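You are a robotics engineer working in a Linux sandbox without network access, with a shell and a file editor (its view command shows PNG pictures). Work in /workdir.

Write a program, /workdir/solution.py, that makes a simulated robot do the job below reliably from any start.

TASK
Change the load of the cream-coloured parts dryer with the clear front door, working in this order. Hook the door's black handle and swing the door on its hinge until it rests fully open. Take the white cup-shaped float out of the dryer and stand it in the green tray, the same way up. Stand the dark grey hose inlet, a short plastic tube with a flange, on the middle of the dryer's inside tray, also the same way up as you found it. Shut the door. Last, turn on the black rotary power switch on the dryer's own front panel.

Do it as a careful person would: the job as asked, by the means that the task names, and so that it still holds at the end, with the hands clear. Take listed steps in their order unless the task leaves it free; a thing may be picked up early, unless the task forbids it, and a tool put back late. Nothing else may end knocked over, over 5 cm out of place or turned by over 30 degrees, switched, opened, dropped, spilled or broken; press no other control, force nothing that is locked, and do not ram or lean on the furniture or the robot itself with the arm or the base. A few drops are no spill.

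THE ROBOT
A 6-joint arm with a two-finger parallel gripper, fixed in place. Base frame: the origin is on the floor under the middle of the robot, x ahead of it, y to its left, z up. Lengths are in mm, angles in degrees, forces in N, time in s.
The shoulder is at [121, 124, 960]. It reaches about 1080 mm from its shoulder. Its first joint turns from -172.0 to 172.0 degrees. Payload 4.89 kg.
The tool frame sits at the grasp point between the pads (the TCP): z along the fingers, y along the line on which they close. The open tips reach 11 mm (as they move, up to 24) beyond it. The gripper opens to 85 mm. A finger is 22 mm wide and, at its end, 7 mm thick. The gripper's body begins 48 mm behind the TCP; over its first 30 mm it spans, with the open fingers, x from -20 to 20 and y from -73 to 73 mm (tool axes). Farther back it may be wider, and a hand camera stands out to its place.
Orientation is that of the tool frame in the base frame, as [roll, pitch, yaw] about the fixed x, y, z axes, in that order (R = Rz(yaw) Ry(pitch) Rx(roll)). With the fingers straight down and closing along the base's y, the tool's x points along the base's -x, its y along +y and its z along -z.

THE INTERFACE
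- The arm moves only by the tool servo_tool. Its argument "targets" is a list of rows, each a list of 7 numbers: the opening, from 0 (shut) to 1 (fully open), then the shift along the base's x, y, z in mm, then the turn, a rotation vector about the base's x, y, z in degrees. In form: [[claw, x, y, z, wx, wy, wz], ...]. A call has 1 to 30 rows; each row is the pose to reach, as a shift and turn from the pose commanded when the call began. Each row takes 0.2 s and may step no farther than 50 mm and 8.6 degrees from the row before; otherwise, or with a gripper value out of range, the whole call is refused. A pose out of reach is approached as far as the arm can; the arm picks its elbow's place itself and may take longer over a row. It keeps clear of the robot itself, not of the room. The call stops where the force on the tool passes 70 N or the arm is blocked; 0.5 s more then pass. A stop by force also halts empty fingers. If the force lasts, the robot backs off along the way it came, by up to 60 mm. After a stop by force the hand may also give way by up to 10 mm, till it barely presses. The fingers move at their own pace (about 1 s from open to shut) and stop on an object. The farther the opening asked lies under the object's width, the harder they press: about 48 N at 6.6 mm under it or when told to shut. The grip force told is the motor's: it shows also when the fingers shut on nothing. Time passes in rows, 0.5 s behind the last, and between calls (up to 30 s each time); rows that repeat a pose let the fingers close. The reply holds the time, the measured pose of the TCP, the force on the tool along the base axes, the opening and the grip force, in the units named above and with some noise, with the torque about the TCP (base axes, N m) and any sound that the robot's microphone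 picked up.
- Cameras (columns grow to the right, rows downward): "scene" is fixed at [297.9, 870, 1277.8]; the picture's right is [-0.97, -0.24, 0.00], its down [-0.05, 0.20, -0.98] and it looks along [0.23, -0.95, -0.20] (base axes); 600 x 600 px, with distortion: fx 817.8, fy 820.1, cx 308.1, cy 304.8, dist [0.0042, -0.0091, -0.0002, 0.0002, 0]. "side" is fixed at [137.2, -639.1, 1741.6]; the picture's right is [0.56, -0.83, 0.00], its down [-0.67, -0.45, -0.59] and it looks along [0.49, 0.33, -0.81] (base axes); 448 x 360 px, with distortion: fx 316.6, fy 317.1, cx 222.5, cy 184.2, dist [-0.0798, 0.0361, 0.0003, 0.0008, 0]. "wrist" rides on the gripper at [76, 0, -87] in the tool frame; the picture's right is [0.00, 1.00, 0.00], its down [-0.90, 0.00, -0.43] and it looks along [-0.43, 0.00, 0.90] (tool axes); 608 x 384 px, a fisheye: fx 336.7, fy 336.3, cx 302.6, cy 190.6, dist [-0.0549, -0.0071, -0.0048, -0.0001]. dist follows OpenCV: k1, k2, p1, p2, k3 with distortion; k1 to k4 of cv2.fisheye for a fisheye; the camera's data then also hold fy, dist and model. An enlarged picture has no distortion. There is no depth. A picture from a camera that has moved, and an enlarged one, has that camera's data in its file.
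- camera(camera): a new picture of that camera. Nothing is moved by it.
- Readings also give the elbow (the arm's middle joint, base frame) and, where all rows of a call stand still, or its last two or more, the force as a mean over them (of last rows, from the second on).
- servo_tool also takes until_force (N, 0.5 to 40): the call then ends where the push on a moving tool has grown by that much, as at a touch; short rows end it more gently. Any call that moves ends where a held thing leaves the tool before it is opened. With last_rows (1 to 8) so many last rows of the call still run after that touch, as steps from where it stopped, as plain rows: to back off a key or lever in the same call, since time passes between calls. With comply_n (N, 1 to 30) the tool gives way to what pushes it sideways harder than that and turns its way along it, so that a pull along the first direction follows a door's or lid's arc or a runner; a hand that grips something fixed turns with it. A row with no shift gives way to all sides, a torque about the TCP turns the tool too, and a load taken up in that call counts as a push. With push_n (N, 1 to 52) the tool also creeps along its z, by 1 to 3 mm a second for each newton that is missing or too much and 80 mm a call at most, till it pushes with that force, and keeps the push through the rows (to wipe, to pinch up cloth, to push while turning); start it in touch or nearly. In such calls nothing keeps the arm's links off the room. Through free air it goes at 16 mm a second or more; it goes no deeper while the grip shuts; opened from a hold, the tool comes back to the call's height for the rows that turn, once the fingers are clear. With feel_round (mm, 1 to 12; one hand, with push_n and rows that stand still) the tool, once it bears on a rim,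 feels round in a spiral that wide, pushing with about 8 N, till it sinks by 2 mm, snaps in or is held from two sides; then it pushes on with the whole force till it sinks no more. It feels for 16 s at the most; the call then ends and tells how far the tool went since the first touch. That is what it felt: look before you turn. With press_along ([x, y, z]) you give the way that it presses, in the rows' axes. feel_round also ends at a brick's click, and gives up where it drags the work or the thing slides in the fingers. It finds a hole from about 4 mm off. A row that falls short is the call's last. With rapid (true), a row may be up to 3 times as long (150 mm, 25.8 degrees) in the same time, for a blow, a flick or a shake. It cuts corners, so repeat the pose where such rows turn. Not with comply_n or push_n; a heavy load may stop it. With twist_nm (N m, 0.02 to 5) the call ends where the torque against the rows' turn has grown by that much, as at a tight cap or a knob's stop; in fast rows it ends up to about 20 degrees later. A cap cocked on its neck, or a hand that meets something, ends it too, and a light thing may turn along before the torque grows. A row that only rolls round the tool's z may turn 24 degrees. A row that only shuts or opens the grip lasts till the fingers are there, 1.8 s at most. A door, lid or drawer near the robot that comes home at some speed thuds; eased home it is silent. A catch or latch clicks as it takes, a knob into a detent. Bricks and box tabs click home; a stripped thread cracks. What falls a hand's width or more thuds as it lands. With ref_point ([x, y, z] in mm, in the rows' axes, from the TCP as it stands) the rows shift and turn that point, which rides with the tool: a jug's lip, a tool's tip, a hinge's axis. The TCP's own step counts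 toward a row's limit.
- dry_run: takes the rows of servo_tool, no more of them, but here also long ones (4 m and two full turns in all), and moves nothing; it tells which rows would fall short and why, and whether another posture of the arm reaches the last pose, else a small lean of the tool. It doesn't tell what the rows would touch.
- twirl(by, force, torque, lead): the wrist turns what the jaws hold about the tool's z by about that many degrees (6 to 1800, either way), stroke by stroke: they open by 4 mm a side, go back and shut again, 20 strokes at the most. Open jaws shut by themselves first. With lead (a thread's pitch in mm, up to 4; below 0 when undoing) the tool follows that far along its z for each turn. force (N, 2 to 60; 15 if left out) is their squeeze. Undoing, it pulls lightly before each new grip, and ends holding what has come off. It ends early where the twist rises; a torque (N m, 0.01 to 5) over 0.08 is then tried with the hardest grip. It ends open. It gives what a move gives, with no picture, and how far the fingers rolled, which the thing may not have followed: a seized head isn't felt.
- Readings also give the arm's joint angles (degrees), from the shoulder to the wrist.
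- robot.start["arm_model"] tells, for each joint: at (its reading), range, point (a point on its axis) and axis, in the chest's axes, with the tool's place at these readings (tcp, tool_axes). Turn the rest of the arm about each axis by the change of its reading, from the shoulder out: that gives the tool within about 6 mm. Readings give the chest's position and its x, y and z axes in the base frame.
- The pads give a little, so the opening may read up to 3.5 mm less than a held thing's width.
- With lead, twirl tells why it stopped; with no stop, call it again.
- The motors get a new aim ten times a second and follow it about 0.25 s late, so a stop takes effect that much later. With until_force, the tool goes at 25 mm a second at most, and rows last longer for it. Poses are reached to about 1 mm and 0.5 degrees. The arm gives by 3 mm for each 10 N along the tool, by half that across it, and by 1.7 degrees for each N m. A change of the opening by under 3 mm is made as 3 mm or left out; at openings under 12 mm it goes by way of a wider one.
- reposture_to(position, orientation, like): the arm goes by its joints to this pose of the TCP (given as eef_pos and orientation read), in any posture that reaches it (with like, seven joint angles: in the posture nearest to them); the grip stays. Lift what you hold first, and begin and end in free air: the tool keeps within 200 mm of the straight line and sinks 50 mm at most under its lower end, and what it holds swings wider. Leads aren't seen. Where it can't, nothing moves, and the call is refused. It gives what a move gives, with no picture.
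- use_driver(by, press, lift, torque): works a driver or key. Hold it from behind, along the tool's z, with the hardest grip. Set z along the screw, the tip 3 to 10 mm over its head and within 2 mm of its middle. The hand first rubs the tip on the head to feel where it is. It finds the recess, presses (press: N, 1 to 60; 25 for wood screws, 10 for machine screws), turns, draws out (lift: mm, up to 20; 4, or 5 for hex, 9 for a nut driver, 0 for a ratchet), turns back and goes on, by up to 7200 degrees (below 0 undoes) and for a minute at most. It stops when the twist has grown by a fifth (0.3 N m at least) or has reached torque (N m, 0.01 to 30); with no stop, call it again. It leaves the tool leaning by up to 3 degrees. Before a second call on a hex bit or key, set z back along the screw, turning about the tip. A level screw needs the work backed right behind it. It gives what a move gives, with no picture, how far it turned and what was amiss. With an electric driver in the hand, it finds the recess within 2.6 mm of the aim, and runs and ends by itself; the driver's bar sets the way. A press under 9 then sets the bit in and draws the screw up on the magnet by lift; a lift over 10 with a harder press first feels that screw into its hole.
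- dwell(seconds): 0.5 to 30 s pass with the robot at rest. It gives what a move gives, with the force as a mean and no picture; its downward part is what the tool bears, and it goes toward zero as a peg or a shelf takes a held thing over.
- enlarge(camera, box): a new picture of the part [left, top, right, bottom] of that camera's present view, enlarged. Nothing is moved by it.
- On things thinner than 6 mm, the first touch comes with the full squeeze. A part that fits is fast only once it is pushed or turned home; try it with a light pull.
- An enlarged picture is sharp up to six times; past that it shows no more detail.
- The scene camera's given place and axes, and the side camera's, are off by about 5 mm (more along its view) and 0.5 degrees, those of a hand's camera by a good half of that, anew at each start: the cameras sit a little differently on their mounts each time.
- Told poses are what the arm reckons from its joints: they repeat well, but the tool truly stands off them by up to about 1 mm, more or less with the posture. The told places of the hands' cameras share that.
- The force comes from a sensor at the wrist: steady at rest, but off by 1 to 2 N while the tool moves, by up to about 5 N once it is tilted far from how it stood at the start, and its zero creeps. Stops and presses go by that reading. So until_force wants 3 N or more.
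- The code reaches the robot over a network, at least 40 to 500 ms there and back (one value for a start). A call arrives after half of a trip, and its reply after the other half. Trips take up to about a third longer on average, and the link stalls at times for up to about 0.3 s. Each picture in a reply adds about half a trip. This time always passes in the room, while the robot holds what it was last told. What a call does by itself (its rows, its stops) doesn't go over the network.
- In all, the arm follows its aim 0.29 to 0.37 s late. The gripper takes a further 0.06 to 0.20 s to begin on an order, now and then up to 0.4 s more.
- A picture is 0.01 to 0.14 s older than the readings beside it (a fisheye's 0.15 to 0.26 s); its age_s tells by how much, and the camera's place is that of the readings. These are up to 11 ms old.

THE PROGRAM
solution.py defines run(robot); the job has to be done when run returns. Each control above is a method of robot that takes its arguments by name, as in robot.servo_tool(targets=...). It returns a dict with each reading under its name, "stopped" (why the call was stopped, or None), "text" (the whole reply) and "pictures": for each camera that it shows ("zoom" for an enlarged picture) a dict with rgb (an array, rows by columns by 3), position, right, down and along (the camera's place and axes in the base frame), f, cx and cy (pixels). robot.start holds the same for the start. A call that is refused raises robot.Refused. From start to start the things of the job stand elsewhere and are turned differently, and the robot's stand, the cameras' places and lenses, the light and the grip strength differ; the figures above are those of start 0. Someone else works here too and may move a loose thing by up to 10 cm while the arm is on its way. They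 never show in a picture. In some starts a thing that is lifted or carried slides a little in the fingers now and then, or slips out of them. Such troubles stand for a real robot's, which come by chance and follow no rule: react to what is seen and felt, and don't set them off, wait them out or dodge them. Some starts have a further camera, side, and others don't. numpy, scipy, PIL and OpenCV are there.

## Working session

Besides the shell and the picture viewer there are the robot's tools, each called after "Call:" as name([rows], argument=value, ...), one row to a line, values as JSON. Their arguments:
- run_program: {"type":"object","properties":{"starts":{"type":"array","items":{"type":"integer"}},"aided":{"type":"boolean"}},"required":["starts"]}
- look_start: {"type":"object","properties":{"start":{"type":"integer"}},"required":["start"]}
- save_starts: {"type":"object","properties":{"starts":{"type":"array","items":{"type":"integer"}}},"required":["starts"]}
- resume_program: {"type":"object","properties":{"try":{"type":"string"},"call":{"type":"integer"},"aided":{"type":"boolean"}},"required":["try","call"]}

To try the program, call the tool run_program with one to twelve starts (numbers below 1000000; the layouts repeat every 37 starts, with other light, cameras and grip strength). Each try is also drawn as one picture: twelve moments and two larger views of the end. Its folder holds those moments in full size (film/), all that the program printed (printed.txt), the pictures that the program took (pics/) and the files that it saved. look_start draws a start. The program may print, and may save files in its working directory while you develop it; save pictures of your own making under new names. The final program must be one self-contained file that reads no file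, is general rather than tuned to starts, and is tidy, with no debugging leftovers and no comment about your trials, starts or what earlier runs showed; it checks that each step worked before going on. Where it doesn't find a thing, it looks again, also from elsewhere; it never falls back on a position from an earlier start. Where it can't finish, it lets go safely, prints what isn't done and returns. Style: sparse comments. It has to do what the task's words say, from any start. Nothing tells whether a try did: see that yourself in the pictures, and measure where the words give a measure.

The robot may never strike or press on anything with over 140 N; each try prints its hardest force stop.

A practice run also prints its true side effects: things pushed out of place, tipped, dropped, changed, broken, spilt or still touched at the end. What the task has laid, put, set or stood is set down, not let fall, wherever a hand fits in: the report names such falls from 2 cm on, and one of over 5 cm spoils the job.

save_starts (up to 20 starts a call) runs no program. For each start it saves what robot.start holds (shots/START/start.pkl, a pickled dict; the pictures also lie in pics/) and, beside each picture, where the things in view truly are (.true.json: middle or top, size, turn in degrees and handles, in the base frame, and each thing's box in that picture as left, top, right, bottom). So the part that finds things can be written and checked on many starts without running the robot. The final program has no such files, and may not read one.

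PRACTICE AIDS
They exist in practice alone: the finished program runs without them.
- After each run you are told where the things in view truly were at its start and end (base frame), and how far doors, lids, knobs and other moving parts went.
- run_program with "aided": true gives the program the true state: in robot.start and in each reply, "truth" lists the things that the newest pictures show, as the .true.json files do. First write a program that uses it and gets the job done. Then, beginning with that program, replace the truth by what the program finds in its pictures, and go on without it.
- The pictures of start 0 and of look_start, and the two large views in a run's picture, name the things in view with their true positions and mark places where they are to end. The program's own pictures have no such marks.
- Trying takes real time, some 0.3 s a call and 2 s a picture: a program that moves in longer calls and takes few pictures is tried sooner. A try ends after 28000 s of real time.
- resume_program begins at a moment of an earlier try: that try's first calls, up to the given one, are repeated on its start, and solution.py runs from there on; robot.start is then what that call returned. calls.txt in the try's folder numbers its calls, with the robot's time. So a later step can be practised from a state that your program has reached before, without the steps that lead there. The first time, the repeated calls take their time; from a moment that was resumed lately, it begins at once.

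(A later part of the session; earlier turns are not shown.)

```bash
cd /workdir/dev; wc -l src/*.py; cat src/a_head.py src/b_kin.py
```

```text
  128 src/a_head.py
  185 src/b_kin.py
  172 src/c_arm.py
  135 src/d_view.py
   96 src/e_dryer.py
  243 src/f_things.py
  213 src/g_plan.py
  383 src/h_job.py
 1555 total
"""Changes the load of the parts dryer and switches it on.

Once the dryer is found, all poses are in its frame: the origin lies on the floor under the door's
hinge, x runs along the front towards the control panel, y into the dryer, z up (mm, degrees).
"""
import copy
import itertools
from dataclasses import dataclass

import cv2
import numpy as np
from scipy import ndimage, optimize
from scipy.spatial.transform import Rotation

X, Y, Z = np.eye(3)

BENCH_Z = 800.0
BENCH_EDGE, MAT_EDGE = -320.0, -300.0
CLUTTER_TOP = 829.0
HANDLE = np.array([270.0, -36.0, 968.0])
DOOR_OPEN, DOOR_WIDTH = 110.0, 281.0
PANEL_Y = 15.0
SWITCH = np.array([326.0, PANEL_Y, 936.0])
BUTTON = np.array([401.0, 6.0, 936.0])
NAME_PLATE = (302.4, 1058.2, 425.2, 1073.0)
DISPLAY = (306.2, 1010.4, 421.3, 1048.1)
LAMPS = [(x, 995.7) for x in np.linspace(309.6, 417.9, 4)]
SHELF = np.array([140.0, 106.0, 862.0])
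DRYER_FLOOR = 850.0
TRAY_OUTER = np.array([105.0, 85.0])
TRAY_INNER = np.array([88.0, 68.0])
TRAY_FLOOR, TRAY_RIM = 808.0, 850.0
SEAT_PLAY = np.array([3.0, 3.0, 4.0, 0.3, 0.3, 0.3])
CELL = 4.0
JAW = 85.0
GRIP_WIDTH = 57.0
PAD_DEPTH = 8.6
CARRY_Z = 911.0
PORCH_Y = -80.0
SURVEY = [np.array([x, y, BENCH_Z]) for x, y in ((480, -165), (700, -165), (220, -165), (900, -165), (700, 80), (0, -165))]


@dataclass(frozen=True)
class Part:
    """A round part. Its outline and the rims that show as edges are (radius, height) pairs."""

    name: str
    outline: tuple
    rims: tuple
    radius: float
    foot_radius: float
    height: float
    lying_tilt: float
    grip_height: float
    squeeze: float
    opening: float

    @property
    def release(self):
        return 2 * self.foot_radius + 14

    def rise(self, tilt):
        """How high its middle lies above what it rests on."""
        radii, heights = np.transpose(self.outline)
        tilt = np.radians(tilt)[..., None]
        return (radii * np.abs(np.sin(tilt)) - (heights - self.height / 2) * np.cos(tilt)).max(-1)


FLOAT = Part("float", outline=((26, 0), (28.5, 3), (28.8, 49), (26, 52)), rims=((27.5, 1), (28.8, 49), (26, 52)),
             radius=28.5, foot_radius=28.5, height=52, lying_tilt=90, grip_height=29, squeeze=52, opening=85)
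GROOVE = 41.0
INLET = Part("hose inlet", outline=((35, 0), (35, 5), (21.3, 6), (21.3, 42)),
             rims=((34.6, 2.5), (21.3, 42), (18.3, 42), (18.3, 0)),
             radius=21.3, foot_radius=35, height=42, lying_tilt=108, grip_height=26, squeeze=45, opening=78)


class Failed(Exception):
    """A step could not be done."""


class Dropped(Exception):
    """The part has left the fingers."""


# ---------------------------------------------------------------- geometry

def unit(v):
    v = np.asarray(v, float)
    return v / np.maximum(np.linalg.norm(v, axis=-1, keepdims=True), 1e-9)


def turn(axis, angle):
    return Rotation.from_rotvec(unit(axis) * angle, degrees=True).as_matrix()


def rotvec(axes):
    return Rotation.from_matrix(axes).as_rotvec(degrees=True)


def bearing(v):
    return float(np.degrees(np.arctan2(v[1], v[0])))


def level(heading):
    return turn(Z, heading) @ X


def aim(heading, pitch, roll=0.0):
    """Tool axes that point along heading, pitch below level; at roll 0 the camera is on top."""
    return turn(Z, heading) @ turn(Y, 90 + pitch) @ turn(Z, 180 + roll)


def stance(yaw, tilt):
    """The axes of a part whose own z leans by tilt towards yaw."""
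    return turn(Z, yaw) @ turn(Y, tilt)


def densify(poses, step=20.0, sweep=4.0):
    """Straight legs through the given (position, axes) poses, cut into small steps."""
    out = [poses[0]]
    for (p0, r0), (p1, r1) in zip(poses, poses[1:]):
        w = rotvec(r1 @ r0.T)
        angle = np.linalg.norm(w)
        n = int(max(1, np.ceil(np.linalg.norm(p1 - p0) / step), np.ceil(angle / sweep)))
        out += [(p0 + (p1 - p0) * k / n, turn(w, angle * k / n) @ r0) for k in range(1, n + 1)]
    return out


class Kinematics:
    """Closed-form model of the arm, elbow up. Joint vectors hold the six moving joints."""

    MOVING = [0, 1, 3, 4, 5, 6]

    def __init__(self, start):
        model = start["arm_model"]
        chest = np.array(start["chest position"])
        point = np.array(model["point"]) + chest
        axis = np.array(model["axis"])
        self.foot, self.facing = point[0], 0.0
        self.upper = np.linalg.norm(np.cross(point[3] - point[1], axis[1]))
        self.fore = np.linalg.norm(np.cross(point[4] - point[3], axis[1]))
        self.offset = (point[5] - point[0]) @ axis[1]
        self.link = (point[5] - point[6]) @ axis[5]
        self.hand = (model["tcp"] + chest - point[5]) @ axis[6]
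        self.low, self.high = np.array(model["range"])[self.MOVING].T
        self.high[2] = 155.0  # folded further, the wrist meets the robot's base
        self.low[0], self.high[0] = -104.0, 104.0  # swung further, the arm meets the mast behind it

    def forward(self, joints):
        """Tool positions and axes, and the arm's outer links as (start, end) pairs."""
        q = np.radians(np.atleast_2d(joints)).T[:, :, None]
        swing = q[0] + np.radians(self.facing)
        out = np.cos(swing) * X + np.sin(swing) * Y
        side = np.cross(Z, out)

        def tilted(angle):
            return np.sin(angle) * out + np.cos(angle) * Z

        elbow = self.foot + self.upper * tilted(q[1])
        wrist = elbow + self.fore * tilted(q[1] + q[2])
        link = tilted(q[1] + q[2] - q[3] + np.pi / 2)
        corner = wrist + self.offset * side
        centre = corner + self.link * link
        z = np.sin(q[4]) * np.cross(side, link) + np.cos(q[4]) * side
        x = -np.cos(q[5]) * link - np.sin(q[5]) * np.cross(z, link)
        links = [(elbow + 7 * side, wrist + 7 * side), (wrist - 18 * side, corner),
                 (corner - 24 * link, centre)]
        return centre + self.hand * z, np.stack([x, np.cross(z, x), z], -1), links

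    def inverse(self, poses, flip):
        """Joints along a run of poses, or None if it leaves the reach or a joint's range."""
        axes = np.array([r for _, r in poses])
        x, z = axes[:, :, 0], axes[:, :, 2]
        centre = np.array([p for p, _ in poses]) - self.hand * z - self.foot
        radius = np.hypot(centre[:, 0], centre[:, 1])
        if radius.min() < self.offset + 40:
            return None
        swing = np.arctan2(centre[:, 1], centre[:, 0]) - np.arcsin(self.offset / radius)
        out = np.cos(swing)[:, None] * X + np.sin(swing)[:, None] * Y
        side = np.cross(Z, out)
        bend = flip * np.arccos(np.clip((z * side).sum(1), -1, 1))
        link = flip * unit(np.cross(z, side))
        wrist = centre - self.link * link
        far, high = (wrist * out).sum(1), wrist[:, 2]
        fold = (far ** 2 + high ** 2 - self.upper ** 2 - self.fore ** 2) / (2 * self.upper * self.fore)
        if np.abs(fold).max() > 0.96 or np.abs(np.sin(bend)).min() < 0.25:
            return None
        elbow = np.arccos(fold)
        lean = np.arctan2(far, high) - np.arctan2(self.fore * np.sin(elbow), self.upper + self.fore * fold)
        nod = lean + elbow + np.pi / 2 - np.arctan2((link * out).sum(1), link[:, 2])
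        roll = np.arctan2(-(np.cross(z, link) * x).sum(1), -(link * x).sum(1))
        q = np.degrees(np.stack([swing - np.radians(self.facing), lean, elbow, nod, bend, roll], 1))
        middle = (self.low + self.high) / 2
        q = (q - middle + 180) % 360 - 180 + middle
        if (q < self.low + 1).any() or (q > self.high - 1).any() or (np.abs(np.diff(q, axis=0)) > 45).any():
            return None
        if (q[:, 1] < np.interp(q[:, 0], (25, 34, 50, 70, 104), (-30, -18, -15, -14.5, -3))).any():
            return None  # the elbow would meet the mast
        return q


def fingertip(opening):
    """How far the fingertips reach beyond the TCP."""
    return 24 - 13 * min(opening / JAW, 1.0) ** 2.2


def hand_spheres(opening):
    """The gripper and its camera as rows of x, y, z, radius in the tool frame."""
    gap, tip, share = opening / 2, fingertip(opening), opening / JAW
    knuckle, heel = np.array([8, gap + 25, tip - 51]), np.array([8, 57 + 7 * share, -67 - 25 * share])
    quarter = [(7.5, gap + 3.5, tip - d, 4) for d in (3.5, 13, 24, 35)]
    quarter += [(4, gap + 9, tip - d, 4) for d in (10, 20, 30)]
    quarter += [(12, gap + 7, tip - 44, 7), (10, 15, -58, 10), (10, 0, -58, 10), (0, 22, -82, 20)]
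    quarter += [(*(knuckle + k * (heel - knuckle)), 7) for k in np.linspace(0, 1, 5)]
    quarter += [(31 * np.cos(a), 31 * np.sin(a), -110, 8) for a in np.radians([0, 30, 60, 90])]
    spheres = [(i * x, j * y, z, r) for x, y, z, r in quarter for i in (-1, 1) for j in (-1, 1)]
    spheres += [(0, 0, -d, 41) for d in range(140, 270, 18)]
    spheres += [(x, y, z, 8) for y in (-10, 10) for x, z in ((-35, -91), (-53, -91), (-53, -105), (-53, -119))]
    spheres += [(x, y, z, 7) for y in (-9, 9) for x, z in ((70, -95), (84, -89), (90, -105), (76, -113), (52, -118))]
    return np.unique(np.round(spheres, 2), axis=0)


def finger_groups(opening):
    """The fingers' spheres, in four groups that each span a convex piece."""
    spheres = hand_spheres(opening)
    spheres = spheres[np.abs(spheres[:, 0]) < 20]
    depth = fingertip(opening) - spheres[:, 2]
    return ([spheres[(side * spheres[:, 1] > opening / 2) & (depth < 46)] for side in (-1, 1)]
            + [spheres[(side * spheres[:, 1] >= 0) & (depth > 42) & (depth < 100)] for side in (-1, 1)])


def part_spheres(part, middle, axes):
    """Spheres along the two rims of a part."""
    ring, half = np.array([level(a) for a in range(0, 360, 30)]), (part.height / 2 - 5) * Z
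    points = np.r_[(part.foot_radius - 4) * ring - half, (part.radius - 4) * ring + half]
    return np.c_[middle + points @ axes.T, np.full(len(points), 5.0)]


class Box:
    """An obstacle. Gaps count by its weight: double where only its well-known height matters."""

    def __init__(self, low, high, origin=(0, 0, 0), yaw=0.0, weight=1.0):
        self.axes = turn(Z, yaw)
        self.middle = origin + self.axes @ np.add(low, high) / 2
        self.half = np.subtract(high, low) / 2
        self.weight = weight

    def distance(self, points):
        d = np.abs((points - self.middle) @ self.axes) - self.half
        return np.linalg.norm(np.maximum(d, 0), axis=-1) + np.minimum(d.max(-1), 0)


class Clutter:
    """Low things on the bench, taken to stand wherever its green has not been seen."""

    weight = 2.0

    def __init__(self):
        self.cells = bench_grid(BENCH_Z)
        self.free = self.cells[..., 1] < MAT_EDGE + 8
        self.room = ndimage.distance_transform_edt(self.free, CELL)

    def update(self, view, mat, known=None):
        """Takes in a view from above; what the known spheres hide counts as free."""
        green = view.sample(self.cells, view.soft(view.green, 1.0))
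        if known is not None:
            green[view.sample(self.cells, view.shadow(known)) > 0] = mat
        taken = ndimage.binary_opening(green < 0.45 * mat, np.ones((3, 3))) & (self.cells[..., 1] > MAT_EDGE + 8)
        self.free = np.where(np.isfinite(green), ~taken, self.free)
        self.room = ndimage.distance_transform_edt(self.free, CELL)

    def distance(self, points):
        index = np.moveaxis((points - self.cells[0, 0])[..., :2] / CELL, -1, 0)
        aside = ndimage.map_coordinates(self.room, index, order=1, mode="nearest") - CELL
        above = points[..., 2] - CLUTTER_TOP
        return np.where(aside > 0, np.hypot(aside, np.maximum(above, 0)), above)


UNKNOWN = Box((-3000, -3000, 0), (3000, 3000, 1090))
UNSURVEYED = Box((-900, BENCH_EDGE - 40, 600), (1600, 600, TRAY_RIM))


def bench_grid(z):
    return np.moveaxis(np.mgrid[-300:1300:CELL, -400:240:CELL, z:z + 1][..., 0], 0, -1)


def bench_boxes():
    """The bench, the dryer's shell with its controls, the machine next to it, the rack and the washing kit."""
    return [Box((-900, BENCH_EDGE, 600), (1600, 600, BENCH_Z), weight=2),
            Box((0, 14, 800), (285, 290, DRYER_FLOOR)), Box((72, 38, 840), (208, 174, 864), weight=2),
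            Box((0, 14, 800), (13, 290, 1085)), Box((267, 14, 800), (447, 290, 1085)),
            Box((0, 14, 1071), (285, 290, 1085)), Box((0, 245, 800), (285, 290, 1085)),
            Box((234, 14, 1044), (270, 45, 1075)),
            Box((308, -11, 918), (344, 15, 954)), Box((387, -2, 922), (415, 15, 950)),
            Box((-480, -12, 800), (-70, 290, 1025)), Box((-900, 250, 1330), (1600, 600, 2000)),
            Box((-900, 370, 800), (1600, 600, 2000)), Box((1120, -60, 800), (1600, 600, 1020)),
            Box((690, -20, 800), (1120, 55, 832))]


def door_boxes(angle, handle=True):
    boxes = [Box((0, -1, 853), (DOOR_WIDTH, 12, 1084), yaw=-angle)]
    if handle:
        return boxes + [Box((264, -42, 907), (276, 0, 1029), yaw=-angle)]
    return boxes + [Box((264, -42, z - 6), (276, 0, z + 6), yaw=-angle) for z in (913, 1023)]


def tray_boxes(tray):
    (a, b), (c, d), at = TRAY_OUTER, TRAY_INNER, (tray[0], tray[1], 0)
    walls = [(-a, -b, a, -d), (-a, d, a, b), (-a, -b, -c, b), (c, -b, a, b)]
    return ([Box((x0, y0, BENCH_Z), (x1, y1, TRAY_RIM), at, tray[2]) for x0, y0, x1, y1 in walls]
            + [Box((-a, -b, BENCH_Z), (a, b, TRAY_FLOOR), at, tray[2])])
```

```bash
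cd /workdir/dev; cat src/c_arm.py src/d_view.py
```

```text
# ---------------------------------------------------------------- motion

class Arm:
    """The robot, read and moved in a work frame that starts out as the base frame."""

    def __init__(self, robot):
        self.robot = robot
        self.model = Kinematics(robot.start)
        self.origin, self.axes = np.zeros(3), np.eye(3)
        self.reply = robot.start
        self.opening = JAW
        self.seat = np.zeros(6)
        self.clicked = False
        self.grip = None
        self.target = self.pose

    def reframe(self, x, y, yaw):
        """Moves the work frame to the given place in the present one."""
        shift, axes = np.array([x, y, 0.0]), turn(Z, yaw)
        self.origin, self.axes = self.origin + self.axes @ shift, self.axes @ axes
        self.model.foot = (self.model.foot - shift) @ axes
        self.model.facing -= yaw
        self.target = self.pose

    @property
    def pose(self):
        axes = Rotation.from_euler("xyz", self.reply["orientation"], degrees=True).as_matrix()
        return (self.reply["eef_pos"] - self.origin) @ self.axes, self.axes.T @ axes

    @property
    def joints(self):
        return np.array(self.reply["joint angles"])[Kinematics.MOVING]

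    @property
    def flip(self):
        return 1 if self.joints[4] > 0 else -1

    @property
    def force(self):
        return np.array(self.reply.get("mean force", self.reply["ft_force"])) @ self.axes

    @property
    def width(self):
        return self.reply["gripper_width"]

    @property
    def holding(self):
        return self.reply["grasp_force"] > 1.5 and self.width > 30

    def call(self, control, **arguments):
        reply = getattr(self.robot, control)(**arguments)
        self.clicked |= "click" in str(reply.get("heard", ""))
        if "eef_pos" in reply:
            self.reply = reply
        if self.grip and not self.holding:
            self.grip = None
            raise Dropped()
        return reply

    def follow(self, poses, step=30.0, sweep=8.0, rest=0, loaded=False, **options):
        """Moves through the poses; False if stopped. Under load the hand lags behind its target."""
        if not loaded:
            self.target = self.pose
        path = densify([self.target] + list(poses), step, sweep)
        path = path[1:] + path[-1:] * rest
        for first in range(0, len(path), 30):
            part, (p0, r0) = path[first:first + 30], self.target
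            rows = [[self.opening / JAW, *(self.axes @ (p - p0)), *(self.axes @ rotvec(r @ r0.T))] for p, r in part]
            self.call("servo_tool", targets=np.array(rows).tolist(), **options)
            self.target = part[-1]
            if self.reply["stopped"] or "out of reach" in self.reply["text"]:
                self.target = self.pose
                return False
        return True

    def move(self, poses, **options):
        if not self.follow(poses, **options):
            raise Failed(f"the arm was stopped on its way ({self.reply['stopped'] or 'out of reach'})")

    def jaws(self, opening):
        self.opening, self.grip = float(np.clip(opening, 0, JAW)), None
        self.follow([], rest=3)

    def grasp(self, grip):
        self.jaws(grip.squeeze)
        self.grip = grip if self.holding else None
        return self.holding

    @property
    def spheres(self):
        return self.grip.spheres if self.grip else hand_spheres(self.opening)

    def clearance(self, joints, obstacles, spheres):
        """The least gap between the obstacles and the hand or the outer links, per posture."""
        position, axes, links = self.model.forward(joints)
        hand = position[:, None] + spheres[:, :3] @ axes.transpose(0, 2, 1)
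        limbs = np.stack([a + k * (b - a) for a, b in links for k in np.linspace(0, 1, 9)], 1)
        points = np.concatenate([hand, limbs], 1)
        radii = np.r_[spheres[:, 3], np.full(limbs.shape[1], 50.0)]
        return np.min([o.weight * (o.distance(points) - radii).min(1) for o in obstacles], 0)

    def route(self, goal, obstacles, flip):
        """A clear way to a pose: lifted at its ends if need be, and by the joints in between."""
        def lifts(pose, flip):
            for back, up in ((0, 0), (0, 70), (70, 70), (0, 160), (90, 180), (0, 260), (120, 280)):
                poses = densify([pose, (pose[0] - back * Y + up * Z, pose[1])]) if up else [pose]
                joints = self.model.inverse(poses, flip)
                if joints is not None:
                    yield back + up, joints

        starts = [(0, self.joints[None])] + [lift for lift in lifts(self.pose, self.flip) if lift[0]]
        ends = list(lifts(goal, flip))
        best, best_spare = None, -20.0
        for (_, a), (_, b) in sorted(itertools.product(starts, ends), key=lambda c: c[0][0] + c[1][0]):
            count = int(np.abs(b[-1] - a[-1]).max() / 3) + 2
            joints = np.concatenate([a[:-1], np.linspace(a[-1], b[-1], count), b[-2::-1]])
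            position, axes, _ = self.model.forward(joints)
            gaps = self.clearance(joints, obstacles, self.spheres)
            wanted = np.minimum(*(gaps[i] - 2 + 0.1 * np.linalg.norm(position - position[i], axis=1) for i in (0, -1)))
            spare = (gaps - np.minimum(wanted, 35)).min()
            if spare > best_spare and gaps.min() > min(5, gaps[0] - 2, gaps[-1] - 2):
                best, best_spare = joints, spare
            if best_spare >= 0:
                break
        return best

    def follow_joints(self, joints, end=None):
        path = list(zip(*self.model.forward(joints)[:2]))
        rows = [self.pose]
        for pose, following in zip(path, path[1:]):
            if (np.linalg.norm(following[0] - rows[-1][0]) > 40
                    or np.linalg.norm(rotvec(following[1] @ rows[-1][1].T)) > 8.2):
                rows.append(pose)
        self.move(rows[1:] + [end or path[-1]], step=45, sweep=8.4)

    def travel(self, goal, obstacles, flip=1):
        joints = self.route(goal, obstacles, flip)
        if joints is None:
            raise Failed("there is no clear way for the arm")
        if flip != self.flip:  # only a move by the joints takes the wrist through its straight posture
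            before, joints = joints[joints[:, 4] * flip < -14], joints[joints[:, 4] * flip > 14]
            self.follow_joints(before)
            position, axes, _ = self.model.forward(joints[0])
            self.call("reposture_to", position=(self.origin + self.axes @ position[0]).tolist(),
                      orientation=Rotation.from_matrix(self.axes @ axes[0]).as_euler("xyz", degrees=True).tolist(),
                      like=np.insert(joints[0], 2, 0.0).tolist())
            if np.abs(self.joints - joints[0]).max() > 10:
                raise Failed("the wrist did not turn over")
        self.follow_joints(joints[1:], goal)

    def rate(self, poses, obstacles, spheres, flip=1):
        """The least gap along straight legs through the poses, and the joints; -inf if out of reach."""
        joints = self.model.inverse(densify(poses), flip)
        if joints is None:
            return -np.inf, None
        return self.clearance(joints, obstacles, spheres).min(), joints

    def picture(self, camera="wrist"):
        self.call("dwell", seconds=0.5)  # pictures are older than their readings
        return self.call("camera", camera=camera)["pictures"][camera]

    def view(self, picture):
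        return View(picture, self.origin, self.axes)

    def look(self):
        view = self.view(self.picture()).remounted(self.seat)
        tcp, axes = self.pose
        for spheres in finger_groups(self.width) + ([self.grip.held] if self.grip else []):
            view.veil[view.shadow(np.c_[tcp + spheres[:, :3] @ axes.T, spheres[:, 3] + 3]) > 0] = np.nan
        return view


# ---------------------------------------------------------------- vision

class View:
    """A picture in logarithmic colours, with its camera's place in a work frame."""

    def __init__(self, picture, origin=np.zeros(3), axes=np.eye(3)):
        self.image = np.log(np.asarray(picture["rgb"], np.float32) + 16)
        self.grey = self.image.mean(2)
        self.green = self.image[..., 1] - (self.image[..., 0] + self.image[..., 2]) / 2
        self.veil, self.slopes = np.zeros_like(self.grey), {}
        self.position = (picture["position"] - origin) @ axes
        self.axes = axes.T @ np.stack([picture["right"], picture["down"], picture["along"]], 1)
        self.focal = np.array([picture["f"], picture.get("fy", picture["f"])])
        self.middle = np.array([picture["cx"], picture["cy"]])
        self.fisheye = picture.get("model") == "fisheye"
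        self.dist = np.array(picture.get("dist", np.zeros(5)), float)

    def remounted(self, error):
        """The view with its camera shifted and turned by error (six numbers, in its own axes)."""
        view = copy.copy(self)
        view.position = self.position + self.axes @ error[:3]
        view.axes = self.axes @ turn(error[3:], np.linalg.norm(error[3:]))
        return view

    def shadow(self, spheres):
        """A mask of the part of the picture that the spheres span."""
        corners = (spheres[:, None, :3] + spheres[:, None, 3:] * np.r_[np.eye(3), -np.eye(3)]).reshape(-1, 3)
        pixels, mask = self.project(corners), np.zeros_like(self.grey)
        pixels = pixels[pixels[:, 0] > -999].astype(np.int32)
        return cv2.fillConvexPoly(mask, cv2.convexHull(pixels), 1) if len(pixels) else mask

    def soft(self, image, sigma):
        return blur(image, sigma) + (self.veil if image.ndim == 2 else self.veil[..., None])

    def scale(self, point):
        return self.focal[0] / np.linalg.norm(point - self.position, axis=-1)

    def project(self, points):
        local = (np.asarray(points, float) - self.position) @ self.axes
        flat = local[..., :2] / np.maximum(local[..., 2:], 1e-3)
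        r, k = np.maximum(np.hypot(flat[..., :1], flat[..., 1:]), 1e-9), self.dist
        if self.fisheye:
            t = np.arctan(r)
            flat = flat * t * np.polyval([*k[::-1], 1], t * t) / r
        else:
            flat = flat * np.polyval([k[4], k[1], k[0], 1], np.minimum(r * r, 1.5))
        return np.where(r < 1.75, flat * self.focal + self.middle, -1e3)

    def rays(self, pixels):
        flat = ((np.asarray(pixels, float) - self.middle) / self.focal).reshape(-1, 1, 2)
        undistort = cv2.fisheye.undistortPoints if self.fisheye else cv2.undistortPoints
        flat = undistort(flat, np.eye(3), self.dist)[:, 0]
        return unit(np.c_[flat, np.ones(len(flat))]) @ self.axes.T

    def sample(self, points, image):
        return lookup(image, self.project(points))

    def across(self, points, tangents):
        """The pixels of edge points, and unit steps to the right of the edges as they run in the picture."""
        pixels = self.project(points)
        return pixels, unit(self.project(points + 0.5 * tangents) - pixels)[..., ::-1] * (-1, 1)


def lookup(image, pixels):
    """The picture's values at the pixels; NaN outside it."""
    flat = pixels.reshape(-1, 2).astype(np.float32)
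    rows = np.pad(flat, ((0, -len(flat) % 1024), (0, 0))).reshape(-1, 1024, 2)
    values = cv2.remap(image, rows, None, cv2.INTER_LINEAR, borderValue=(np.nan,) * 4)
    return values.reshape((-1,) + image.shape[2:])[:len(flat)].reshape(pixels.shape[:-1] + image.shape[2:])


def blur(image, sigma):
    return cv2.GaussianBlur(image, (0, 0), sigma)


def peaks(score, count, spacing):
    """The indices of the highest local maxima."""
    found = np.argwhere((score == ndimage.maximum_filter(score, spacing)) & (score > score.min()))
    return found[np.argsort(-score[tuple(found.T)])[:count]]


def polish(score, start, steps, rounds=3):
    """Climbs from start in ever smaller steps; score rates many rows of values at once."""
    values, steps = np.array(start, float), np.array(steps, float)
    moves = np.array(list(itertools.product(*[(0, -1, 1) if step else (0,) for step in steps])))
    for _ in range(8 * rounds):
        scores = score(values + moves * steps)
        values = values + moves[scores.argmax()] * steps
        if scores.argmax() == 0:
            steps, rounds = steps / 2, rounds - 1
        if not rounds:
            break
    return scores.max(), values


def mean_seen(values, least=0.5):
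    """Means along the last axis without the NaNs, marked down where too small a share is left."""
    return np.nansum(values, -1) / np.maximum(np.isfinite(values).sum(-1), least * values.shape[-1])


def edge_fit(view, points, tangents, sigma):
    """How well the picture's colours change across, and not along, each edge point: -1 to 1."""
    if sigma not in view.slopes:
        dx, dy = (cv2.Sobel(blur(view.image, sigma), -1, *order, scale=sigma / 8) for order in ((1, 0), (0, 1)))
        xx, xy, yy = (dx * dx).sum(2), (dx * dy).sum(2), (dy * dy).sum(2)
        view.slopes[sigma] = np.dstack([xx - yy, 2 * xy]) / (xx + yy + 0.03 ** 2 + view.veil)[..., None]
    pixels, normals = view.across(points, tangents)
    slopes = lookup(view.slopes[sigma], pixels)
    return slopes[..., 0] * (2 * normals[..., 0] ** 2 - 1) + slopes[..., 1] * 2 * normals.prod(-1)


def nearest_edges(image, pixels, normals, reach):
    """The steepest fall of brightness along each normal, as its pixel and whether it is a clear one."""
    steps = np.arange(-reach - 1, reach + 1.1, 0.5)
    profiles = lookup(image, pixels[:, None] + steps[:, None] * normals[:, None])
    fall = np.nan_to_num(profiles[:, :-2] - profiles[:, 2:])
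    best = fall[:, 1:-1].argmax(1) + 1
    before, peak, after = (fall[np.arange(len(fall)), best + k] for k in (-1, 0, 1))
    offset = steps[best + 1] + np.clip(0.25 * (after - before) / np.maximum(2 * peak - before - after, 1e-6), -0.5, 0.5)
    clear = (peak > 0.04) & (peak >= np.maximum(before, after)) & np.isfinite(profiles).all(1)
    return pixels + offset[:, None] * normals, clear


def polyline(corners, step):
    """Points along straight edges, and their tangents."""
    corners = np.asarray(corners, float)
    edges = [(a + (b - a) * (k + 0.5) / n, unit(b - a)) for a, b in zip(corners, corners[1:])
             for n in [max(int(np.linalg.norm(b - a) / step), 1)] for k in range(n)]
    return np.array(edges)


def placed(points, x, y, yaw):
    return points @ turn(Z, yaw).T + (x, y, 0)
```

```bash
cd /workdir/dev; cat src/e_dryer.py src/f_things.py
```

```text
def panel_pattern():
    """Points on the control panel and a blurred sketch of their colours."""
    u, z = np.meshgrid(np.arange(291, 444, 2.0), np.arange(826, 1080, 2.0))
    sketch = np.full(u.shape + (3,), (160, 142, 125), np.float32)
    for (u0, z0, u1, z1), colour in ((NAME_PLATE, (70, 76, 92)), (DISPLAY, 12), ((304, 914, 348, 958), 135)):
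        sketch[(u > u0) & (u < u1) & (z > z0) & (z < z1)] = colour
    discs = [(SWITCH[::2], 15, 25), (BUTTON[::2], 13, (15, 125, 50))]
    discs += [(lamp, 6.5, colour) for lamp, colour in zip(LAMPS, ((70, 45, 20), (20, 55, 28)) * 2)]
    for (u0, z0), radius, colour in discs:
        sketch[np.hypot(u - u0, z - z0) < radius] = colour
    proud = np.minimum(np.hypot(u - SWITCH[0], z - SWITCH[2]), np.hypot(u - BUTTON[0], z - BUTTON[2])) < 24
    points = np.stack([u, np.where(proud, BUTTON[1], PANEL_Y), z], -1)
    roof = np.mgrid[30:440:40, 50:260:50, 1082:1083].reshape(3, -1).T
    colours = np.r_[blur(np.log(sketch + 16), 2)[::3, ::3].reshape(-1, 3), np.log([(205, 195, 170)] * len(roof))]
    return np.r_[points[::3, ::3].reshape(-1, 3), roof], colours


def spot_dryer(view, robot_foot):
    """The best match for the control panel, tried at every green dot, as (match, (x, y, yaw))."""
    def match(places):
        seen = view.sample(np.array([placed(points, *place) for place in places]), image)
        shown = np.isfinite(seen[..., :1])
        count = np.maximum(shown.sum(1, keepdims=True), 1)
        a, b = np.nan_to_num(seen), pattern * shown
        a, b = (((c - c.sum(1, keepdims=True) / count) * shown).reshape(len(seen), -1) for c in (a, b))
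        return (unit(a) * unit(b)).sum(1) * np.sqrt(count.ravel() / len(points))

    def around(button, yaw):
        return (*(button - turn(Z, yaw) @ BUTTON)[:2], yaw)

    vivid = np.float32(2.5 * np.eye(3) - 0.5)
    points, pattern = panel_pattern()
    pattern, image = pattern @ vivid, blur(view.image, 1.0) @ vivid
    dots = np.max([blur(view.green, s) - blur(view.green, 2 * s) for s in (1.5, 3, 6, 12)], 0)
    places = []
    for ray in view.rays(peaks(dots, 60, 9)[:, ::-1]):
        button = view.position + ray * (BUTTON[2] - view.position[2]) / min(ray[2], -1e-3)
        if 250 < np.linalg.norm(button - robot_foot) < 1400:
            places += [(button, yaw) for yaw in range(0, 360, 6)
                       if ray @ level(yaw + 90) > 0.15 and unit(button - robot_foot) @ level(yaw + 90) > 0.5]
    if not places:
        return 0.0, None
    found = []
    for index in np.argsort(-match([around(*place) for place in places]))[:4]:
        button, yaw = places[index]
        for step in (6, 3, 3, 1.5):
            near = [(button + step * np.array([i, j, 0]), yaw + step * k)
                    for i, j, k in itertools.product((-1, 0, 1), repeat=3)]
            scores = match([around(*place) for place in near])
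            button, yaw = near[scores.argmax()]
        found.append((scores.max(), around(button, yaw)))
    return max(found)


def dryer_edges():
    """Edge points of the dryer's front with their tangents; the darker side lies to the right."""
    def frame(u0, z0, u1, z1, v):
        return polyline([(u0, v, z1), (u1, v, z1), (u1, v, z0), (u0, v, z0), (u0, v, z1)], 4)

    angles = np.linspace(0, 2 * np.pi, 13)
    lamps = [polyline(np.c_[u + 6.4 * np.sin(angles), np.full(13, PANEL_Y - 1.7), z + 6.4 * np.cos(angles)], 4)
             for u, z in LAMPS]
    return np.concatenate([frame(*NAME_PLATE, PANEL_Y + 0.5), frame(*DISPLAY, PANEL_Y), *lamps])


def fit_dryer(views, place):
    """Refines the dryer's place, and with it the wrist camera's seat, on the edges in wrist views.

    Gives both, and for each view the share of the panel's edges that were met.
    """
    def misses(values, matches):
        return [((view.remounted(values[3:]).project(placed(points, *values[:3])) - pixels) * normals).sum(1)
                for view, points, pixels, normals in matches]

    def residuals(values):
        miss = np.concatenate(misses(values, matches))
        return np.r_[0.5 * np.sign(miss) * np.sqrt(np.log1p((4 * miss / reach) ** 2)), values[3:] / SEAT_PLAY]

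    panel = dryer_edges()
    plinth = np.concatenate([polyline([(u0, v, BENCH_Z), (u1, v, BENCH_Z)], 6)
                             for u0, u1, v in ((10, 275, 17.5), (322, 410, 19))])
    layers = [(view, blur(np.exp(view.grey) / 120, 0.8), panel) for view in views]
    layers += [(view, blur(-3 * view.green, 1.2), plinth) for view in views]
    values = np.r_[place, np.zeros(6)]
    for reach in (10, 6, 3, 2):
        matches = []
        for view, image, edges in layers:
            pixels, normals = view.remounted(values[3:]).across(placed(edges[:, 0], *values[:3]),
                                                                placed(edges[:, 1], 0, 0, values[2]))
            pixels, clear = nearest_edges(image, pixels, normals, reach)
            matches.append((view, edges[clear, 0], pixels[clear], normals[clear]))
        values = optimize.least_squares(residuals, values, max_nfev=30).x
    met = [(np.abs(miss) < 1.5).sum() / len(panel) for miss in misses(values, matches)[:len(views)]]
    return values[:3], values[3:], met


def mat_green(view):
    """How green the bench's mat shows to this camera."""
    green = view.sample(bench_grid(BENCH_Z)[:, 30:95], view.soft(view.green, 1.5))
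    return float(np.median(green[green > 0.1]))


def find_tray(views, mat, guess=None):
    """The tray's x, y and yaw from its deeper green, or None. With a guess it is sought only there."""
    def contrast(place):
        steps = []
        for view, deep in zip(views, depths):
            points, inward = placed(rim[:, 0], *place), placed(np.cross(Z, rim[:, 1]), 0, 0, place[2])
            points[((points - view.position) * inward).sum(1) > 0, 2] = BENCH_Z + 3  # a near wall shows to its foot
            steps += [view.sample(points + d * inward, deep) - view.sample(points - d * inward, deep) for d in (1.5, 4, 9)]
        return mean_seen(np.concatenate(steps), least)

    (a, b), least = TRAY_OUTER, 0.8 / len(views) if guess is None else 0.25
    rim = polyline([(x, y, TRAY_RIM) for x, y in ((a, b), (-a, b), (-a, -b), (a, -b), (a, b))], 6)
    depths = [np.clip((view.soft(view.green, 1.0) / mat - 1.25) / 0.6, 0, 1) for view in views]
    guesses = [guess]
    if guess is None:
        grid = bench_grid(TRAY_RIM - 10)
        plan = mean_seen(np.dstack([view.sample(grid, deep) - 0.2 for view, deep in zip(views, depths)]), 0.1) + 0.2
        patch, yaws, matches = np.moveaxis(np.mgrid[-40:41, -40:41, 0:1][..., 0], 0, -1) * CELL, range(0, 180, 6), []
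        for yaw in yaws:
            depth = (np.abs(placed(patch, 0, 0, -yaw)[..., :2]) - TRAY_OUTER).max(-1)
            matches.append(cv2.filter2D(plan, -1, np.select([depth < -18, depth < 0, depth < 18], [0.2, 1, -0.7])))
        guesses = [(*grid[i, j, :2], yaws[k]) for k, i, j in peaks(np.array(matches), 4, 7)]
    found = [polish(lambda places: np.array(list(map(contrast, places))), start, (6, 6, 3), 4) for start in guesses]
    score, place = max(found, key=lambda f: f[0], default=(0, None))
    print("   tray score", score)
    return place if score > (0.5 if guess is None else 0.65) else None


def door_angle(view, angles):
    """The angle, of the given ones, at which the door's handle and frame fit best, and how well."""
    def fit(angles):
        eye = np.array([view.position @ turn(Z, -angle) for angle in angles[:, 0]])
        flank = 6 * unit(np.cross(Z, eye - HANDLE))[:, None]
        points = np.concatenate([bar[:, 0] + flank, bar[:, 0] - flank, frame[:, 0] + 0 * flank], 1)
        swings = np.array([turn(Z, angle) for angle in angles[:, 0]])
        edges = edge_fit(view, points @ swings, np.r_[bar[:, 1], bar[:, 1], frame[:, 1]] @ swings, 1.2)
        left, middle, right = (view.sample((bar[:, 0] + k * flank) @ swings, grey) for k in (-1.5, 0, 1.5))
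        return (mean_seen(edges, 0.3) + mean_seen(np.tanh(4 * (np.minimum(left, right) - middle)), 0.3)) / 2

    bar, grey = polyline([HANDLE - 48 * Z, HANDLE + 48 * Z], 2), view.soft(view.grey, 1.2)
    frame = polyline([(20, 0, 873), (261, 0, 873), (261, 0, 1064), (20, 0, 1064)], 8)
    angles = np.array(angles, float)[:, None]
    score, (angle,) = polish(fit, angles[fit(angles).argmax()], (0.5,))
    return angle, score


def part_fit(view, part, middles, ups, sigma):
    """How well the part's edges show in the view, for each row of middles and axes."""
    feet = middles - part.height / 2 * ups
    high = ((view.position - feet) * ups).sum(1)
    toward = view.position - feet - high[:, None] * ups
    far = np.linalg.norm(toward, axis=1)
    frames = np.stack([unit(toward), np.cross(ups, unit(toward)), ups], 1)

    ring = np.array([level(a) for a in range(0, 360, 12)])
    points = np.concatenate([radius * ring + height * Z for radius, height in part.rims])
    tangents = np.tile(np.cross(Z, ring), (len(part.rims), 1))
    graze = np.minimum(part.radius / np.maximum(far, 1), 1)[:, None]
    flanks = np.stack([part.radius * (graze * X + side * np.sqrt(1 - graze ** 2) * Y) + height * Z
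                       for side in (-1, 1) for height in np.arange(8, part.height - 3, 4)], 1)
    points = np.concatenate([np.broadcast_to(points, (len(feet),) + points.shape), flanks], 1)
    tangents = np.r_[tangents, [Z] * flanks.shape[1]]

    sight = unit((far[:, None] * X + high[:, None] * Z)[:, None] - points)
    weight = np.linalg.norm(np.cross(sight, tangents), axis=-1)
    radii, heights = np.transpose(part.outline)
    for distance in (3, 9, 18, 30, 45):
        x, y, z = np.moveaxis(points + distance * sight, -1, 0)
        weight[np.hypot(x, y) < np.interp(z, heights, radii, 0, 0) - 0.5] = 0
    fit = edge_fit(view, feet[:, None] + points @ frames, tangents @ frames, sigma)
    return np.nansum(fit * weight, 1) / np.maximum((np.isfinite(fit) * weight).sum(1), 0.7 * weight.sum(1))


@dataclass
class Sighting:
    part: Part
    middle: np.ndarray
    up: np.ndarray
    fit: float = 1.0

    @property
    def tilt(self):
        return float(np.degrees(np.arccos(np.clip(self.up[2], -1, 1))))

    @property
    def stance(self):
        return stance(bearing(self.up), self.tilt)

    @property
    def upright(self):
        return self.tilt < 40

    @property
    def lying(self):
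        return 40 <= self.tilt < 145

    def near(self, other):
        return self.fit > 0.3 and np.linalg.norm(self.middle - other.middle) < 7

    @property
    def spheres(self):
        return part_spheres(self.part, self.middle, self.stance)

    @property
    def box(self):
        return Box(self.spheres[:, :3].min(0) - 3, self.spheres[:, :3].max(0) + (3, 3, 5))


def in_dryer(point):
    return 0 < point[0] < 280 and point[1] > 0 and point[2] > 855


def depth_in_tray(points, tray):
    """How far the points lie inside the tray's walls."""
    return (TRAY_INNER - np.abs((points - (*tray[:2], 0)) @ turn(Z, tray[2]))[..., :2]).min(-1)


def floor_under(points, tray):
    x, y = points[..., 0], points[..., 1]
    return np.select([np.abs(points - SHELF)[..., :2].max(-1) < 68, (x > 0) & (x < 280) & (y > PANEL_Y),
                      depth_in_tray(points, tray) > 0], [SHELF[2], DRYER_FLOOR, TRAY_FLOOR], BENCH_Z)


def sharpness(view, point, size):
    """The blur, in pixels, that matches a size at the point."""
    return float(np.clip(np.round(2 * size * view.scale(point)) / 2, 1.0, 5.0))


def likeness(view, part, middles, ups, size):
    """The fit of the part's edges, blurred to a size, less a penalty for green where its wall should be."""
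    side = unit(np.cross(ups, view.position - middles))
    ring = np.stack([side, -side, np.cross(ups, side), -np.cross(ups, side)], 1)
    wall = [middles[:, None] + radius * ring + height * ups[:, None]
            for radius, height in ((part.foot_radius - 6, 3 - part.height / 2), (part.radius - 2, 0))]
    green = np.nan_to_num(view.sample(np.concatenate(wall, 1), view.green))
    edges = part_fit(view, part, middles, ups, sharpness(view, middles.mean(0), size))
    return edges - 0.5 * np.clip((green - 0.1) / 0.1, 0, 1).mean(1)


def find_resting(view, part, spots, fallen, tray):
    """The likeliest poses in which the part rests on one of the spots, best first: upright, unless fallen."""
    def poses(rows, tilt):
        ups = Rotation.from_euler("z", rows[:, 2:], degrees=True).apply(stance(0, tilt)[:, 2])
        return np.c_[rows[:, :2], floor_under(rows, tray) + part.rise(tilt)], ups

    def fit(rows, tilt, size):
        return np.concatenate([likeness(view, part, *poses(rows[i:i + 2000], tilt), size)
                               for i in range(0, len(rows), 2000)])

    plain = blur(np.float32(blur(view.green, 1.5) < 0.14), 12 * view.scale(spots.mean(0)))
    spots, found = spots[view.sample(poses(spots, 0)[0], plain + view.veil) > 0.25], []
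    if not len(spots):
        return found
    for tilt in (0, part.lying_tilt, 180) if fallen else (0,):
        yaws, stride = (range(0, 360, 15), 3) if tilt % 180 else ([0], 1)
        rows = np.array([(x, y, yaw) for x, y, _ in spots[::stride] for yaw in yaws])
        scores = fit(rows, tilt, 2.5)
        for _ in range(8 if tilt % 180 else 4):
            row = rows[scores.argmax()]
            scores[np.linalg.norm((rows - row) * (1, 1, 0.3), axis=1) < 10] = -1
            for size in (2.0, 0.8):
                score, row = polish(lambda rows: fit(rows, tilt, size), row, (size, size, 3 * size * (len(yaws) > 1)), 2)
            found.append(Sighting(part, *np.ravel(poses(row[None], tilt)).reshape(2, 3), score))
    return sorted(found, key=lambda seen: -seen.fit)


def refine(views, seen):
    """The pose near a sighting that best fits all the views, whatever the part rests on."""
    def poses(rows):
        return rows[:, :3] @ sight.T + seen.middle, unit(np.c_[rows[:, 3:], np.ones(len(rows))] @ seen.stance.T)

    sight, row = views[0].axes, np.zeros(5)
    for size in (4.0, 2.0, 0.8):
        score, row = polish(lambda rows: np.mean([likeness(view, seen.part, *poses(rows), size) for view in views], 0),
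                            row, size * np.array([1, 1, 2, 0.04, 0.04]), 2)
    return Sighting(seen.part, *np.ravel(poses(row[None])).reshape(2, 3), score)


def settle(seen, tray):
    """The sighting, put exactly into a resting pose if it is close to one."""
    tilt = min((0, seen.part.lying_tilt, 180), key=lambda tilt: abs(tilt - seen.tilt))
    height = floor_under(seen.middle, tray) + seen.part.rise(tilt)
    if abs(tilt - seen.tilt) > 7 or seen.middle[2] - height > 6:
        return seen
    return Sighting(seen.part, np.r_[seen.middle[:2], height], stance(bearing(seen.up), tilt)[:, 2], seen.fit)


def track(view, seen):
    """The sighting, shifted on the level to where it fits the view best."""
    def fit(middles, size):
        return likeness(view, seen.part, middles, np.tile(seen.up, (len(middles), 1)), size)

    around = seen.middle + np.mgrid[-36:37:3, -36:37:3, 0:1].reshape(3, -1).T
    found = [polish(lambda middles: fit(middles, 0.8), start, (1.5, 1.5, 0))
             for start in (seen.middle, around[fit(around, 1.5).argmax()])]
    score, middle = max(found, key=lambda f: f[0])
    return Sighting(seen.part, middle, seen.up, score)


def groove_depth(view, middle, up):
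    """How much darker the float's wall is where its groove would be, were its top towards up."""
    toward = unit(np.cross(np.cross(up, view.position - middle), up))
    ring = middle + FLOAT.radius * np.array([turn(up, a) @ toward for a in range(-50, 51, 4)])
    points = ring + (GROOVE - FLOAT.height / 2 + np.arange(-6, 6.1, 0.5))[:, None, None] * up
    wall = view.sample(points, view.soft(view.grey, 0.7))
    wall[:, (view.sample(points, blur(view.green, 1.0)) > 0.2).any(0)] = np.nan
    return mean_seen(np.minimum(wall[:-10], wall[10:]) - wall[5:-5]).max()


def by_groove(views, seen):
    """The float's sighting, turned the way up that its groove shows: its outline is alike both ways."""
    up = seen.up if seen.up[2] > 0 else -seen.up
    high, low = (max(groove_depth(view, seen.middle, end) for view in views) for end in (up, -up))
    print("   groove", high, low)
    if not seen.lying:
        low = max(low, 0.03)  # the lower end may be hidden
    return Sighting(FLOAT, seen.middle, up if high > low else -up, seen.fit)


def spots_around(point, radius):
    """Spots at which a part may lie: those in the dryer or those on the bench, as the point is."""
    spots = bench_grid(point[2]).reshape(-1, 3)
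    x, y, _ = spots.T
    if in_dryer(point):
        possible = (x > 35) & (x < 245) & (y > 5) & (y < 225)
    else:
        possible = (y > BENCH_EDGE - 10) & ((y < 0) | (x > 465))
    return spots[possible & (np.linalg.norm(spots - point, axis=1) < radius)]


def lamp_lit(view):
    """Whether the panel's first lamp outshines the panel around it."""
    lamp = np.array([LAMPS[0][0], PANEL_Y - 2, LAMPS[0][1]])
    middle, *around = view.sample(lamp + 15 * np.array([0 * X, X, -X]), view.soft(view.grey, 1.5))
    return middle > np.mean(around)
```

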